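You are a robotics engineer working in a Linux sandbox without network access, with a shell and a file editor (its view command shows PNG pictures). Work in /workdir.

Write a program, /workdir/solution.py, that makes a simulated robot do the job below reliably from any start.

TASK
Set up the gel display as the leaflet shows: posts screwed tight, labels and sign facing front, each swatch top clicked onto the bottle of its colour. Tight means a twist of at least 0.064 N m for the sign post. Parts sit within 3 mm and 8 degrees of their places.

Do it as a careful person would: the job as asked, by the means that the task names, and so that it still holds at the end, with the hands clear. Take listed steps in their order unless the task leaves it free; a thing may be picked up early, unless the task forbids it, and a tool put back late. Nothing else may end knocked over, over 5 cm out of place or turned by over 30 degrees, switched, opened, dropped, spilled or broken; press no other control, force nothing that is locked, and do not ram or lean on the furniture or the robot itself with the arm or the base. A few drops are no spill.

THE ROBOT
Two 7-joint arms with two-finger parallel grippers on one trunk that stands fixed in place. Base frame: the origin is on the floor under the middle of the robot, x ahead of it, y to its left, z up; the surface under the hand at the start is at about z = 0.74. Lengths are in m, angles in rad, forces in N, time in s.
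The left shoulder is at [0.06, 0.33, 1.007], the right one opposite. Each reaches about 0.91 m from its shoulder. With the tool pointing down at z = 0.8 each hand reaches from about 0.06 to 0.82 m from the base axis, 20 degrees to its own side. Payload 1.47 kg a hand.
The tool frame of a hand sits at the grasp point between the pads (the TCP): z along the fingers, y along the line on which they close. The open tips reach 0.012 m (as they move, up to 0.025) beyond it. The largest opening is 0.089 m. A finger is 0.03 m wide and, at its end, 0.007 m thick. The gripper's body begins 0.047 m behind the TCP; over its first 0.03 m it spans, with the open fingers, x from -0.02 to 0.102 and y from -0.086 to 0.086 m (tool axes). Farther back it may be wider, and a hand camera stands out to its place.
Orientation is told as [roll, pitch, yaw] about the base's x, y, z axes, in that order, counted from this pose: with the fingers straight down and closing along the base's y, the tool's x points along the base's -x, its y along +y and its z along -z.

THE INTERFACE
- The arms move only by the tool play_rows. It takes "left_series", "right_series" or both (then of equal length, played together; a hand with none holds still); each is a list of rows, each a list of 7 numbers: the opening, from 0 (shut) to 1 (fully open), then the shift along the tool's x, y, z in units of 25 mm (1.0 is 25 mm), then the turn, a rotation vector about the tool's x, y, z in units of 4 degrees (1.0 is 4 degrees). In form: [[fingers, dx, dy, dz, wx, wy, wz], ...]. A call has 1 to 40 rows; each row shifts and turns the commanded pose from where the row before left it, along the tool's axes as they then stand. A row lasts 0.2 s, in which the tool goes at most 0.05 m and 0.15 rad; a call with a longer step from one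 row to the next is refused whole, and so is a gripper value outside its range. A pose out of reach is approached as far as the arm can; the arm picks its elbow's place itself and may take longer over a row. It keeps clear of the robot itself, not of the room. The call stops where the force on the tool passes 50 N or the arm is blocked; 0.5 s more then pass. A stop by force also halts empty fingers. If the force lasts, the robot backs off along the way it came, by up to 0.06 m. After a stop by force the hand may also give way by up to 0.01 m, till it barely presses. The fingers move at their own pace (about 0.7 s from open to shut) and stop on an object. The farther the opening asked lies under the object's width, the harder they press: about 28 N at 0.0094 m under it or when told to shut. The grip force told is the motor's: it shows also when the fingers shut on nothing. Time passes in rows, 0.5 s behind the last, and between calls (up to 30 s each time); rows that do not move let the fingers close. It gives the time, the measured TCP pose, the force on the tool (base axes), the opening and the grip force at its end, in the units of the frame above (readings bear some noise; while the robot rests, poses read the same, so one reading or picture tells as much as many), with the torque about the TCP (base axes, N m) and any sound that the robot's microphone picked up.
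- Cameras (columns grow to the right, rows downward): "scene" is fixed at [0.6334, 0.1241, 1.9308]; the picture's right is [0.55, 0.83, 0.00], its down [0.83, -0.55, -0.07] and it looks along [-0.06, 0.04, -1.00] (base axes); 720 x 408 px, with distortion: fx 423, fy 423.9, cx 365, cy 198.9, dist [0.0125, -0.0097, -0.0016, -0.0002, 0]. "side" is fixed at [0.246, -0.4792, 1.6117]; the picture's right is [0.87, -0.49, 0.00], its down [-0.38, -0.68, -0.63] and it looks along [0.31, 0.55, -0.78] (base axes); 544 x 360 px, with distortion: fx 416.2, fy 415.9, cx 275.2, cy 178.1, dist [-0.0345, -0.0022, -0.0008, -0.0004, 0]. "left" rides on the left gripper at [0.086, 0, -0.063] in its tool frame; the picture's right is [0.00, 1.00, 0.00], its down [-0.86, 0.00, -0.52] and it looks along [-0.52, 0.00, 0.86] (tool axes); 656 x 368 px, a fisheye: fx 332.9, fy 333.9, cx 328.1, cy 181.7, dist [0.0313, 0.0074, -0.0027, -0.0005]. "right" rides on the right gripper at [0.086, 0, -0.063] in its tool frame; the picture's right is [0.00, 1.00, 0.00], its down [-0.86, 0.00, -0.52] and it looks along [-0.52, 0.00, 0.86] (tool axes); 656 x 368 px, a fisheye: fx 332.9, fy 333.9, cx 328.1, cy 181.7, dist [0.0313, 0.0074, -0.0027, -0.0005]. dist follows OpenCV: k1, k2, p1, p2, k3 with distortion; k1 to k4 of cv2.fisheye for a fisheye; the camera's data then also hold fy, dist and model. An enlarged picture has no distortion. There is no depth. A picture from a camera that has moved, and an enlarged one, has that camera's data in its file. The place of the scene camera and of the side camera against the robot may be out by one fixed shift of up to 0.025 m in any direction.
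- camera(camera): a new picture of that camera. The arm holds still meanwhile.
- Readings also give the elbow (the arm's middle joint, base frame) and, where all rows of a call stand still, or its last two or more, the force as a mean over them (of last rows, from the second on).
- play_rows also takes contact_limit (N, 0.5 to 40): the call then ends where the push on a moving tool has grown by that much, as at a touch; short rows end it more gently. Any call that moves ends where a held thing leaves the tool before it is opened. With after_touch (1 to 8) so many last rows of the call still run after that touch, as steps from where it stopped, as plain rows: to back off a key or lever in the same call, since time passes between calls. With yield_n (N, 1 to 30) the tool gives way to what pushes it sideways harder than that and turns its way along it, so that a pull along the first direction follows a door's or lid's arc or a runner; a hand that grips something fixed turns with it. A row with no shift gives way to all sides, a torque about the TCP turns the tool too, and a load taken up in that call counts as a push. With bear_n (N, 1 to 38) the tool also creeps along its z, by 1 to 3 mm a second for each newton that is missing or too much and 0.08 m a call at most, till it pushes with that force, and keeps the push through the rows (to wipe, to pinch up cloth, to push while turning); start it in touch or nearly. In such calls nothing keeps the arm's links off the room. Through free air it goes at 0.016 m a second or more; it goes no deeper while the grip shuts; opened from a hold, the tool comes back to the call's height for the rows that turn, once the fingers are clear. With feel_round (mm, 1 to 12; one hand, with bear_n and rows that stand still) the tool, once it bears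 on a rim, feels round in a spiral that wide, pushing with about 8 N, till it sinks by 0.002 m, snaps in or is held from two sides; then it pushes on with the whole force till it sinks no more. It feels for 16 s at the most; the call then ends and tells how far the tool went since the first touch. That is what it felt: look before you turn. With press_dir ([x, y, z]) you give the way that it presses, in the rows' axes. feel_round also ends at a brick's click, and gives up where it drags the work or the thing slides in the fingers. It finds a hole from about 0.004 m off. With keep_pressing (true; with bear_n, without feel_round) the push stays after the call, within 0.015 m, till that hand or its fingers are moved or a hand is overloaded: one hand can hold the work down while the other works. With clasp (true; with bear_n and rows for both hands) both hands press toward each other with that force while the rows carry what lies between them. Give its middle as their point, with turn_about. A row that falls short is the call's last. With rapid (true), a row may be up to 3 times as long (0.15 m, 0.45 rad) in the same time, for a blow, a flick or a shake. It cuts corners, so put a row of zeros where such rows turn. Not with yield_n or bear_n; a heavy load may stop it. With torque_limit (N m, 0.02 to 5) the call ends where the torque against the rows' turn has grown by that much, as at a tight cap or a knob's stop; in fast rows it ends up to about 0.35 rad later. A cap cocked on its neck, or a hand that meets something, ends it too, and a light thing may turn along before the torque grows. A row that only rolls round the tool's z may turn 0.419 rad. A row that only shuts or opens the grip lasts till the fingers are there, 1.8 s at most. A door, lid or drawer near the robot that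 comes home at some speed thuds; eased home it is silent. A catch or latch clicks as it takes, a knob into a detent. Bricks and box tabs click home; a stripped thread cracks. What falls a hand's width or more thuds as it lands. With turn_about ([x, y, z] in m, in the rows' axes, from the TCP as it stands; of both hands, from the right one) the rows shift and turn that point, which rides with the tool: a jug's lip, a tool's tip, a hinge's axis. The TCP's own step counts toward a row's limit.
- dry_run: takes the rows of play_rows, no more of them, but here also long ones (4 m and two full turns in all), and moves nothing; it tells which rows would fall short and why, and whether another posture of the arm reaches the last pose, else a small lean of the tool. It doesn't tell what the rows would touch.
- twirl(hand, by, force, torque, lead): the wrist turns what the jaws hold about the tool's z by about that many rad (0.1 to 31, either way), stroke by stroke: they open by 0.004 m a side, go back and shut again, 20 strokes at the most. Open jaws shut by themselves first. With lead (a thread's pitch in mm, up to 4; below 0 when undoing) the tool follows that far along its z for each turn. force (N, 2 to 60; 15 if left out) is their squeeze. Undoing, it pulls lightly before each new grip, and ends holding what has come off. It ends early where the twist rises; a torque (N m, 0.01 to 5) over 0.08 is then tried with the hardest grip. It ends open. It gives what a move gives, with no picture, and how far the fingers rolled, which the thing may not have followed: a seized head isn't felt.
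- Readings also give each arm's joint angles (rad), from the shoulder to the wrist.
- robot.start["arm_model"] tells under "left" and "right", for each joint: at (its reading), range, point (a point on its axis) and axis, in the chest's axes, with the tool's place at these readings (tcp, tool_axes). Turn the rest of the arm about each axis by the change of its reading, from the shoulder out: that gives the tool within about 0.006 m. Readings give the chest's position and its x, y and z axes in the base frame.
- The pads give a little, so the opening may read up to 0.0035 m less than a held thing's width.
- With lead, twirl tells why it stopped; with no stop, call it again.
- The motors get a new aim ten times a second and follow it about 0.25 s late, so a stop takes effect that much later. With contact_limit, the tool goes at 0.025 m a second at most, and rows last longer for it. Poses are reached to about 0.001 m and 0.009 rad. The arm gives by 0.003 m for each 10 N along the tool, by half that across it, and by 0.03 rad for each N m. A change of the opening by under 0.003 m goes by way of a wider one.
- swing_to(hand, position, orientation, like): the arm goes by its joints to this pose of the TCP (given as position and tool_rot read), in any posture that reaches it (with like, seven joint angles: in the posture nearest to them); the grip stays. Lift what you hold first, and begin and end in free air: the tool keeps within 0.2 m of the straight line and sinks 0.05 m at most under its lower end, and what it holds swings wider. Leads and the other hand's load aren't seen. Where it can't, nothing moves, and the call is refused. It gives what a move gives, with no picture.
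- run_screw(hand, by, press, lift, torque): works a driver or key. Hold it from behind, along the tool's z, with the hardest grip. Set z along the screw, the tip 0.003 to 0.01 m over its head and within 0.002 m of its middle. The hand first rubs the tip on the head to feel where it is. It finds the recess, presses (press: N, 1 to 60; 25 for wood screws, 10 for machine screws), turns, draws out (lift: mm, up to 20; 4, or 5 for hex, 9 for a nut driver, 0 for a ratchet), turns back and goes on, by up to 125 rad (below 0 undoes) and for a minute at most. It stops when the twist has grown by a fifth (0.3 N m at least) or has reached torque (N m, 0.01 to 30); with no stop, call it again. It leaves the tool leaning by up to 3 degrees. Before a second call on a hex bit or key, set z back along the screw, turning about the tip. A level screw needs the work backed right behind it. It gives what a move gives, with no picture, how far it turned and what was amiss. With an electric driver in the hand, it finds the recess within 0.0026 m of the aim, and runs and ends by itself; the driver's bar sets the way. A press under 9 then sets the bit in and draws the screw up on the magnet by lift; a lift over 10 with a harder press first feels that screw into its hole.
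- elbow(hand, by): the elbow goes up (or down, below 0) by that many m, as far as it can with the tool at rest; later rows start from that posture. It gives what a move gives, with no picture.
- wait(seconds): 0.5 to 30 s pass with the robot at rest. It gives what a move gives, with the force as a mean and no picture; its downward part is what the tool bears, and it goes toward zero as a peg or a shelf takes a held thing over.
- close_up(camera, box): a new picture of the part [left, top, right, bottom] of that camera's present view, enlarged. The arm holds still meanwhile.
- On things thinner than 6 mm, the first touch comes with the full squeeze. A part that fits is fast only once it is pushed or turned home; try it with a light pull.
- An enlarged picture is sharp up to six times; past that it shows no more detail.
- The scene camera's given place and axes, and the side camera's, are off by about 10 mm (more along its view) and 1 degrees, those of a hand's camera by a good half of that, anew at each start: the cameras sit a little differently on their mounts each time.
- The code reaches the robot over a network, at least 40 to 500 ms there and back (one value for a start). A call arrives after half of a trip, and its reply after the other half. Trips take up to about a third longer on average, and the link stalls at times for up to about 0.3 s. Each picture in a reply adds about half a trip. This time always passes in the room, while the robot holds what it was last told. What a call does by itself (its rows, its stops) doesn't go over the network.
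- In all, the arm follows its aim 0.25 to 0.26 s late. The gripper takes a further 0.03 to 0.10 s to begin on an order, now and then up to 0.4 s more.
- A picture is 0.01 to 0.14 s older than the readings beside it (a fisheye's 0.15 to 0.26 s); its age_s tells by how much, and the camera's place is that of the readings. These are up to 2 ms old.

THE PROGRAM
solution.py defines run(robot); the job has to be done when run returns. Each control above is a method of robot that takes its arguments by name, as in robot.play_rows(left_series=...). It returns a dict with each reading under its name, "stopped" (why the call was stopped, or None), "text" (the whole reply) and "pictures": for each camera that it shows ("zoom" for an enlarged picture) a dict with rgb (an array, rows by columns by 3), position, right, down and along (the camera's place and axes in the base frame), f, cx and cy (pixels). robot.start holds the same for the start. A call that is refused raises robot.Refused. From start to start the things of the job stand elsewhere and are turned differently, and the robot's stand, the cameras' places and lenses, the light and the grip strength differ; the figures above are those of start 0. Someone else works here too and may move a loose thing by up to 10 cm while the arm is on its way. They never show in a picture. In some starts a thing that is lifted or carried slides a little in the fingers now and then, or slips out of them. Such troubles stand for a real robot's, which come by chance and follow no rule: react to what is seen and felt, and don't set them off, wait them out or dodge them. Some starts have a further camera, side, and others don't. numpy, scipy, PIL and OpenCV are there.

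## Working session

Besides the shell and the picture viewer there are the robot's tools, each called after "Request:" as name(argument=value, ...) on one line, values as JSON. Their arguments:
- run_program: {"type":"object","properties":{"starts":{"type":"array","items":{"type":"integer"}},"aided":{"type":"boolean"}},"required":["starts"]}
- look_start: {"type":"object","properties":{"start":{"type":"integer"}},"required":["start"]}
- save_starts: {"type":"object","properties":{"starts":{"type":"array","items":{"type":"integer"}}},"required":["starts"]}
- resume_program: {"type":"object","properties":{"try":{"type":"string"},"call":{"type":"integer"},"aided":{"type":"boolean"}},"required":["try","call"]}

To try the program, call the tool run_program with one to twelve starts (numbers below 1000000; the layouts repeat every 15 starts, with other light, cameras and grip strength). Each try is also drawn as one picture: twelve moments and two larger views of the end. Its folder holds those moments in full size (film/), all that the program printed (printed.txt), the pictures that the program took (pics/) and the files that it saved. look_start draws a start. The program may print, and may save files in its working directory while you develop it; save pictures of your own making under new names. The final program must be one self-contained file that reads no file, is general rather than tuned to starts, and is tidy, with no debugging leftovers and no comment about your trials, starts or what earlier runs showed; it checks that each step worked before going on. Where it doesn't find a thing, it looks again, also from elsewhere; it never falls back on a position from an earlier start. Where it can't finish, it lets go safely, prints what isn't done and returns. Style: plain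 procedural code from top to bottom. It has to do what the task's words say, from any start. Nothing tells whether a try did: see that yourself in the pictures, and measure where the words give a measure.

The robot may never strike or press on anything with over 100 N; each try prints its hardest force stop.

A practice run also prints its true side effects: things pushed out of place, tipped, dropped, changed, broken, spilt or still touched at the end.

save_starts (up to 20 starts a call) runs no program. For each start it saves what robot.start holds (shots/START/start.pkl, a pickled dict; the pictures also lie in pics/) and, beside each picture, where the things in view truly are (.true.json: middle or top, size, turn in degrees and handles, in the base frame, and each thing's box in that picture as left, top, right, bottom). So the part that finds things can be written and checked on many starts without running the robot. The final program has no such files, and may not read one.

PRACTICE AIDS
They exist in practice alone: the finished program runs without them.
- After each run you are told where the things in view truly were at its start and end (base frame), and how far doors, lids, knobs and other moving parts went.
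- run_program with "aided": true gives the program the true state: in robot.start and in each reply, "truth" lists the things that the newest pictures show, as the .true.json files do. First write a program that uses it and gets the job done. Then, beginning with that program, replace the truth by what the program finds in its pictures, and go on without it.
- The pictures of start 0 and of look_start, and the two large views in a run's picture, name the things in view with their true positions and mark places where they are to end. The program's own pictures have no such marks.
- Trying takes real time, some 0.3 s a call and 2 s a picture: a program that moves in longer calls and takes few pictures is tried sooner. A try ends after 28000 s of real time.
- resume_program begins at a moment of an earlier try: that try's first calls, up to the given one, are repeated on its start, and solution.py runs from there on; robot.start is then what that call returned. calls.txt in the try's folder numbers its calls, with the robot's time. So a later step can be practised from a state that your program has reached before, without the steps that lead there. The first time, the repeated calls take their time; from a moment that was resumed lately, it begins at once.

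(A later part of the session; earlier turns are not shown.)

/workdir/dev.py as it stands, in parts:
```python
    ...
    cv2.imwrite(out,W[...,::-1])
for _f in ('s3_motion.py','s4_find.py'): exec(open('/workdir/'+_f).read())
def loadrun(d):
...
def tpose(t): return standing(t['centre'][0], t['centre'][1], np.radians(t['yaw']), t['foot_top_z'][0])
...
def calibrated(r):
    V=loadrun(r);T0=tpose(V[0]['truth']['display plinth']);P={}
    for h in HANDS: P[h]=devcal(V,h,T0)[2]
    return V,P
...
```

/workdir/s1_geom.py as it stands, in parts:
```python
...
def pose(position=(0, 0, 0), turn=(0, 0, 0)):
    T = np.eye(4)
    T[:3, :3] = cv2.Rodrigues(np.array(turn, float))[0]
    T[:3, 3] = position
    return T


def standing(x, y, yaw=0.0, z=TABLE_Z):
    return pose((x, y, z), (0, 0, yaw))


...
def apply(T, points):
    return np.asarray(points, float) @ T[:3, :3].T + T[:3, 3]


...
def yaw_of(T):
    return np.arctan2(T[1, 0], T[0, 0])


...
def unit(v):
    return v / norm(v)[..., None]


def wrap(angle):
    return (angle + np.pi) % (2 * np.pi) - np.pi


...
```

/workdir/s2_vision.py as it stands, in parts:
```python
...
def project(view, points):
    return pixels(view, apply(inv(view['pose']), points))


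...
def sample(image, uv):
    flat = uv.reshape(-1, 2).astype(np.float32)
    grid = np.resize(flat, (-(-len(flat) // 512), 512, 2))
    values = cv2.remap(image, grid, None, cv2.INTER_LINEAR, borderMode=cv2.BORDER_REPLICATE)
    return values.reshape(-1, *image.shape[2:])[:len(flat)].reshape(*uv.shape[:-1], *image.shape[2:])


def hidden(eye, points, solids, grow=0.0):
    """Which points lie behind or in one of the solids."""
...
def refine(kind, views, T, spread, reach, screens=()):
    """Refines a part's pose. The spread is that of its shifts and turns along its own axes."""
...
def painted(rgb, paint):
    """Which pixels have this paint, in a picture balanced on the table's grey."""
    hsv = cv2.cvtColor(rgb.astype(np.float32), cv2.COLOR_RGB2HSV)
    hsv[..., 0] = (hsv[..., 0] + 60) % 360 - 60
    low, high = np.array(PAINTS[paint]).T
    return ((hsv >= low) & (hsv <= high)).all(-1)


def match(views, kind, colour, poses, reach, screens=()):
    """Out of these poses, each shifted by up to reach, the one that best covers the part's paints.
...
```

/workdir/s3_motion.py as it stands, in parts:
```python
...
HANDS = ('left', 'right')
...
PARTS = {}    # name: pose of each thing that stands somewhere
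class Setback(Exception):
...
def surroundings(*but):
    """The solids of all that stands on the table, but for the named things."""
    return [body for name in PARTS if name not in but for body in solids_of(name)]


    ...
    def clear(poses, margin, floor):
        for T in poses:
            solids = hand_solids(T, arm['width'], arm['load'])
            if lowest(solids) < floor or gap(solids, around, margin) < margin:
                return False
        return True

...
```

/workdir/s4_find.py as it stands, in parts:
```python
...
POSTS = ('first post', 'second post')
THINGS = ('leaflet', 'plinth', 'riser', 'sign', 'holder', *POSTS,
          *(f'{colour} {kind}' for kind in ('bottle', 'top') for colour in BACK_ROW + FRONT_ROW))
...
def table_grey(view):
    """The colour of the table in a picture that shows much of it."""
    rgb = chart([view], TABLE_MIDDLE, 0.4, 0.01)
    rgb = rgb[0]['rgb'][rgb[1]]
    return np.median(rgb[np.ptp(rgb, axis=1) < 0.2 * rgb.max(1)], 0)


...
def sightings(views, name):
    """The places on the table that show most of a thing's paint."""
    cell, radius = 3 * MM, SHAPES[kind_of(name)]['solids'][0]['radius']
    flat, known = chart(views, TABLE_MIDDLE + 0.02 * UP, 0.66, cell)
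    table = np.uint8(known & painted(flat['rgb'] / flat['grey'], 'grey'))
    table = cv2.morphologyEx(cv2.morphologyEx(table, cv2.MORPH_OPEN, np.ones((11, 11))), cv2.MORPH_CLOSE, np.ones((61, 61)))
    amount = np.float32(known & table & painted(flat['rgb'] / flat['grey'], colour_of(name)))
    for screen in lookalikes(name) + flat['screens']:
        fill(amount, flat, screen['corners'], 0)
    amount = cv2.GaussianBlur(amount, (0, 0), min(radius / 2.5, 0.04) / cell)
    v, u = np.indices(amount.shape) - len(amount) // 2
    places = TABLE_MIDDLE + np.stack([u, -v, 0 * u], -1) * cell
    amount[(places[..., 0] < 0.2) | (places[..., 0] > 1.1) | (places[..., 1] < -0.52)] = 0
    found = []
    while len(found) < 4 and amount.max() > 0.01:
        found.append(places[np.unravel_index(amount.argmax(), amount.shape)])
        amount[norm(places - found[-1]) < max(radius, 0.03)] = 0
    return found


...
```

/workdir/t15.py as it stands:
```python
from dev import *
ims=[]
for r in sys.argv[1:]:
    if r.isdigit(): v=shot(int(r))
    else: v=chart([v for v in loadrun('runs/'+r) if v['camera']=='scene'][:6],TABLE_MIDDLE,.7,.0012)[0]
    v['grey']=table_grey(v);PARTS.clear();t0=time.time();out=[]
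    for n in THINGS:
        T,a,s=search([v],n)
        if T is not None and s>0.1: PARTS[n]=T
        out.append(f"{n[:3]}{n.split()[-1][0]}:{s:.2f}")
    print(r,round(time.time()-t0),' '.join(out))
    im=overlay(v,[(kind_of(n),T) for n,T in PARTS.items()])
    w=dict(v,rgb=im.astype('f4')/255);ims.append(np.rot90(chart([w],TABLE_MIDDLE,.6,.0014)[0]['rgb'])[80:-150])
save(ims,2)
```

View /workdir/pics/m.png

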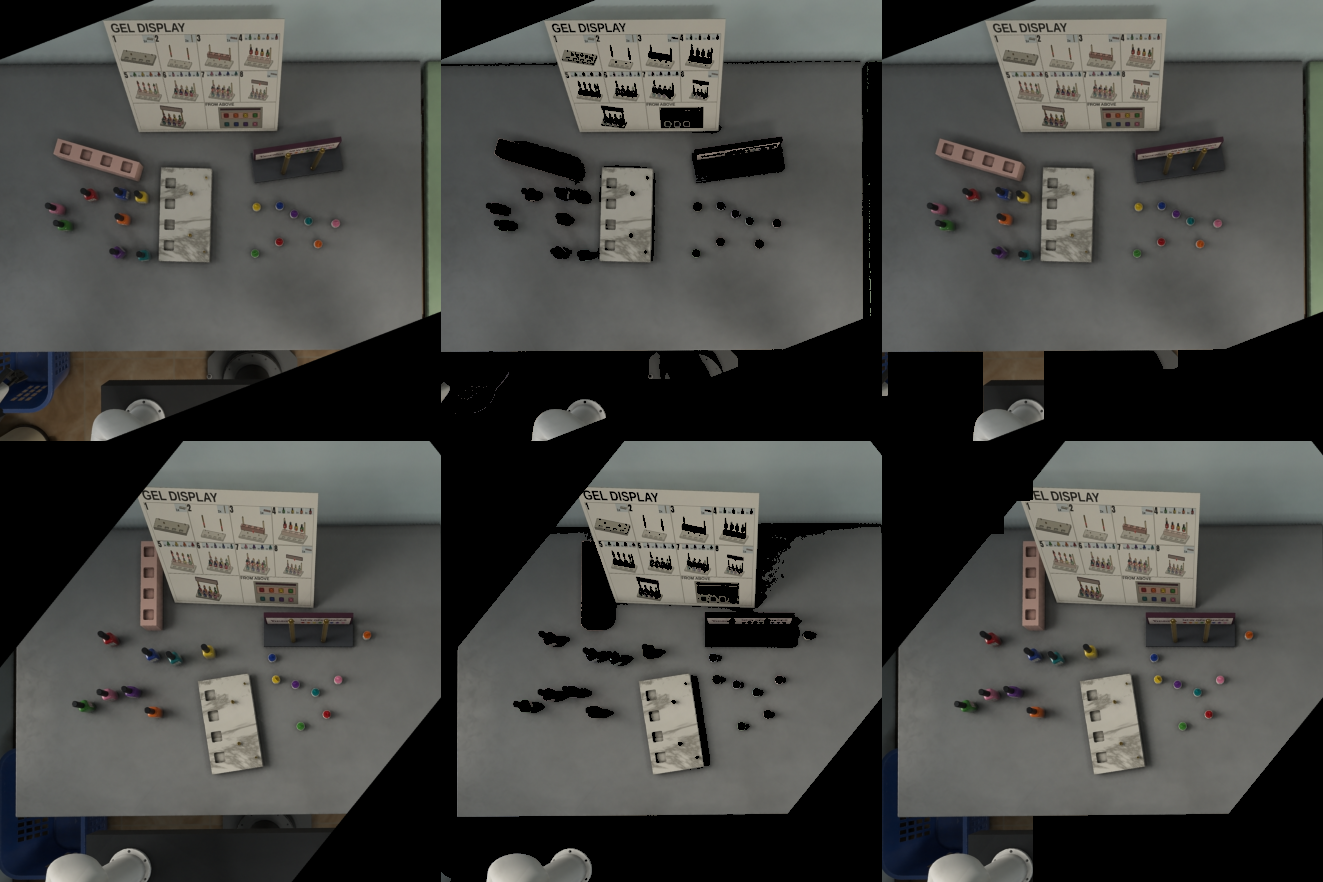

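```bash
cd /workdir; python3 - <<'E'
s=open('s4_find.py').read()
s=s.replace("""    table = cv2.morphologyEx(cv2.morphologyEx(table, cv2.MORPH_OPEN, np.ones((11, 11))), cv2.MORPH_CLOSE, np.ones((61, 61)))
""","""    _, regions, sizes, _ = cv2.connectedComponentsWithStats(cv2.morphologyEx(table, cv2.MORPH_OPEN, np.ones((7, 7))))
    table = np.pad(np.uint8(regions == 1 + sizes[1:, cv2.CC_STAT_AREA].argmax()), 40)
    table = cv2.morphologyEx(table, cv2.MORPH_CLOSE, np.ones((61, 61)))[40:-40, 40:-40]
""")
s=s.replace("'riser', 'sign', 'holder',","'riser', 'holder', 'sign',")
open('s4_find.py','w').write(s)
E
python3 t15.py 015_start{0,1,8,13}
cat > t18.py <<'E'
from dev import *
for k in (0,1,8,13):
    V,P=calibrated(f'runs/015_start{k}')
    G={h:np.median([table_grey(v) for v in V if v['camera']==h and v['tag']=='display plinth'],0) for h in HANDS};print(G)
    for v in V:
        if v['camera'] in HANDS: v['grey']=G[v['camera']]
    for c in ('red','yellow'):
        W=[v for v in V if v['tag']==c+' swatch top'];T0=tpose(W[0]['truth'][c+' swatch top'])
        out=[]
        for v in W:
            T,a,s=match([v],'top',c,[standing(*T0[:2,3]+.005,y) for y in np.arange(24)*np.pi/12],0.02)
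            T2,s2=refine('top',[v],T,(.002,.002,0,0,0,.2),.002)
            out.append(f"{np.degrees(wrap(yaw_of(T)-yaw_of(T0))):5.0f} {s:.2f} {np.degrees(wrap(yaw_of(T2)-yaw_of(T0))):5.0f} {s2:.2f} {(T2-T0)[:2,3]*1000}")
        print(k,c,' | '.join(out))
E
python3 t18.py
```

```text
015_start0 8 leal:0.81 plip:1.00 risr:0.98 holh:0.98 sigs:1.00 firp:0.42 secp:0.28 redb:0.41 orab:0.42 yelb:0.33 greb:0.46 teab:0.33 blub:0.46 purb:0.56 pinb:0.55 redt:0.48 orat:0.51 yelt:0.64 gret:0.61 teat:0.42 blut:0.50 purt:0.47 pint:0.68
015_start1 9 leal:0.99 plip:1.00 risr:0.90 holh:0.63 sigs:0.95 firp:0.55 secp:0.47 redb:0.41 orab:0.45 yelb:0.48 greb:0.62 teab:0.52 blub:0.34 purb:0.47 pinb:0.51 redt:0.55 orat:0.59 yelt:0.62 gret:0.66 teat:0.50 blut:0.50 purt:0.50 pint:0.73
015_start8 9 leal:0.94 plip:1.00 risr:1.00 holh:0.98 sigs:0.93 firp:0.56 secp:0.50 redb:0.35 orab:0.43 yelb:0.31 greb:0.50 teab:0.47 blub:0.41 purb:0.52 pinb:0.59 redt:0.45 orat:0.47 yelt:0.57 gret:0.54 teat:0.38 blut:0.43 purt:0.39 pint:0.61
015_start13 9 leal:0.94 plip:1.00 risr:0.99 holh:0.97 sigs:0.95 firp:0.43 secp:0.42 redb:0.40 orab:0.50 yelb:0.42 greb:0.35 teab:0.47 blub:0.44 purb:0.67 pinb:0.27 redt:0.61 orat:0.56 yelt:0.63 gret:0.68 teat:0.60 blut:0.54 purt:0.55 pint:0.76
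{'left': array([0.386, 0.394, 0.389], dtype=float32), 'right': array([0.428, 0.411, 0.383], dtype=float32)}
0 red     3 0.54    -0 0.98 [0.889 0.182] |   -12 0.42     1 0.96 [ 1.138 -0.299] |     3 0.09    -0 0.97 [0.914 0.162]
0 yellow     5 0.61     0 0.92 [1.162 0.106] |   -10 0.49    -1 0.99 [ 1.495 -0.246] |     5 0.22    -1 0.97 [1.525 0.146]
{'left': array([0.382, 0.389, 0.378], dtype=float32), 'right': array([0.37 , 0.38 , 0.371], dtype=float32)}
1 red     6 0.54    -1 0.94 [ 0.03  -1.337] |    -9 0.60     1 0.93 [-0.473 -1.446] |    21 0.03    24 0.86 [-0.995 -0.985]
1 yellow     7 0.59    -2 0.85 [ 0.376 -0.69 ] |     7 0.58    -1 0.90 [ 0.545 -0.983] |     7 0.17    -1 0.95 [-0.666 -0.068]
{'left': array([0.392, 0.39 , 0.389], dtype=float32), 'right': array([0.421, 0.412, 0.41 ], dtype=float32)}
8 red     7 0.51     1 0.96 [0.351 1.418] |    -8 0.33     1 0.94 [0.373 1.186] |     7 -0.01     2 0.93 [0.037 1.176]
8 yellow     9 0.56     0 0.91 [0.875 0.985] |    -6 0.27     2 0.96 [0.968 1.204] |     9 0.03     1 0.95 [1.018 1.191]
{'left': array([0.505, 0.519, 0.505], dtype=float32), 'right': array([0.479, 0.482, 0.47 ], dtype=float32)}
13 red    15 0.61     6 0.91 [ 0.803 -0.067] |     0 -0.13    -1 0.95 [ 0.473 -0.303] |    15 0.30    -0 0.87 [ 0.119 -0.095]
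13 yellow  -152 0.61  -169 0.80 [1.385 0.336] |    -2 -0.12    -2 0.88 [0.643 0.055] |   148 0.33   154 0.79 [0.494 0.338]
```

```bash
cd /workdir; cat > t18.py <<'E'
from dev import *
for k in (0,1,8,13):
    V,P=calibrated(f'runs/015_start{k}')
    G={h:np.median([table_grey(v) for v in V if v['camera']==h and v['tag']=='display plinth'],0) for h in HANDS}
    for v in V:
        if v['camera'] in HANDS: v['grey']=G[v['camera']]
    PARTS.clear()
    for n,t in V[0]['truth'].items():
        if 'bottle' in n: PARTS[n]=tpose(t)
    for c in ('red','yellow'):
        W=[v for v in V if v['tag']==c+' swatch top'];T0=tpose(W[0]['truth'][c+' swatch top'])
        out=[]
        for pair in itertools.combinations(W,2):
            t0=time.time()
            T=refine('top',pair,standing(*T0[:2,3],.4),(.002,.002,0,0,0,0),.002)[0]
            F=[refine('top',pair,standing(*T[:2,3],y),(.001,.001,0,0,0,.3),.002) for y in np.arange(10)*np.pi/5]
            F.sort(key=lambda f:-f[1]);e=[np.degrees(wrap(yaw_of(f[0])-yaw_of(T0))) for f in F]
            r=[f[1] for f,x in zip(F,e) if abs(x-e[0])>15]
            out.append(f"{e[0]:5.0f} {F[0][1]:.2f} rival {r[0]:.2f}")
        print(k,c,' | '.join(out),round(time.time()-t0,1))
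    for c in ('red','blue','pink'):
        n=c+' gel bottle';out=[]
        for v in [v for v in V if v['tag']==n]:
            T0=PARTS[n]
            T,a,s=match([v],'bottle',c,[standing(*T0[:2,3]+.005,y) for y in np.arange(24)*np.pi/12],0.02,surroundings(n))
            T2,s2=refine('bottle',[v],T,(.002,.002,0,0,0,.2),.002,surroundings(n))
            f=[]
            for q in range(4):
                Q=T2@pose(turn=(0,0,q*np.pi/2));pts=apply(Q,[(x,-.0154,z) for x in np.linspace(-.008,.008,9) for z in np.linspace(.015,.03,9)])
                eye=v['pose'][:3,3];face=unit(eye-pts.mean(0))@-Q[:3,1]
                if face>.2:
                    ok=~hidden(eye,pts,surroundings(n));own=painted(sample(v['rgb'],project(v,pts))[None]/v['grey'],c)[0]
                    f.append(f"[{np.degrees(wrap(yaw_of(Q)-yaw_of(T0))):.0f} f{face:.2f} own{own[ok].mean():.2f}]")
            out.append(f"{s:.2f} {s2:.2f} {(T2-T0)[:2,3]*1000} "+''.join(f))
        print(k,c,' | '.join(out))
E
python3 t18.py
```

```text
0 red     1 0.95 rival 0.75 |    -0 0.98 rival 0.76 |     1 0.91 rival 0.76 0.5
0 yellow    -2 0.92 rival 0.77 |    -0 0.94 rival 0.75 |    -1 0.95 rival 0.77 0.5
0 red 0.64 0.95 [-0.61   0.499] [-91 f0.49 own0.93] | 0.33 0.97 [-0.004  0.81 ] [89 f0.54 own1.00]
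0 blue 0.66 0.94 [0.415 0.015] [-91 f0.51 own1.00] | 0.44 0.97 [0.846 0.468] [89 f0.54 own1.00]
0 pink 0.81 0.98 [0.765 0.633] [-91 f0.53 own1.00] | 0.41 0.92 [0.846 1.025] [-0 f0.22 own0.00][90 f0.46 own0.63]
1 red    -0 0.88 rival 0.73 |     5 0.70 rival 0.68 |     0 0.84 rival 0.74 0.5
1 yellow    -2 0.87 rival 0.69 |     3 0.64 rival 0.57 |     7 0.61 rival 0.55 0.5
1 red 0.71 1.00 [-0.194 -0.227] [-90 f0.48 own1.00] | 0.33 0.99 [ 0.084 -0.667] [89 f0.48 own0.99]
1 blue 0.69 0.81 [ 0.054 -0.758] [-90 f0.24 own0.48][-180 f0.39 own0.98] | 0.30 0.99 [-0.059 -0.983] [-0 f0.46 own0.00]
1 pink 0.76 0.91 [-0.088 -0.431] [-0 f0.22 own0.00][-90 f0.39 own1.00] | 0.31 1.00 [-0.336 -1.139] [90 f0.48 own0.86]
8 red     1 0.95 rival 0.76 |     2 0.91 rival 0.74 |     1 0.93 rival 0.78 0.5
8 yellow     1 0.94 rival 0.74 |     1 0.94 rival 0.76 |     2 0.96 rival 0.80 0.5
8 red 0.66 0.95 [-0.193  0.413] [-92 f0.49 own1.00] | 0.30 0.98 [-0.612  0.141] [89 f0.52 own0.90]
8 blue 0.66 1.00 [0.132 0.276] [-0 f0.49 own0.00] | 0.36 0.79 [0.119 0.043] [89 f0.30 own0.62][179 f0.39 own0.89]
8 pink 0.75 0.80 [-0.099  0.615] [179 f0.23 own0.79][89 f0.42 own1.00] | 0.39 0.96 [-0.498  0.971] [-91 f0.52 own1.00]
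13 red    -1 0.93 rival 0.80 |     0 0.84 rival 0.76 |    -0 0.90 rival 0.75 0.5
13 yellow    -1 0.81 rival 0.68 |     0 0.73 rival 0.69 |    -0 0.90 rival 0.74 0.5
13 red 0.72 1.00 [-0.168  0.861] [-90 f0.51 own1.00] | 0.35 0.97 [-0.378  0.399] [89 f0.50 own0.99]
13 blue 0.77 1.00 [0.53  0.757] [-90 f0.51 own1.00] | 0.37 0.97 [0.315 0.428] [89 f0.49 own0.95]
13 pink 0.67 0.98 [0.042 0.688] [-90 f0.51 own1.00] | 0.06 0.74 [0.2   0.486] [90 f0.50 own0.00]
```

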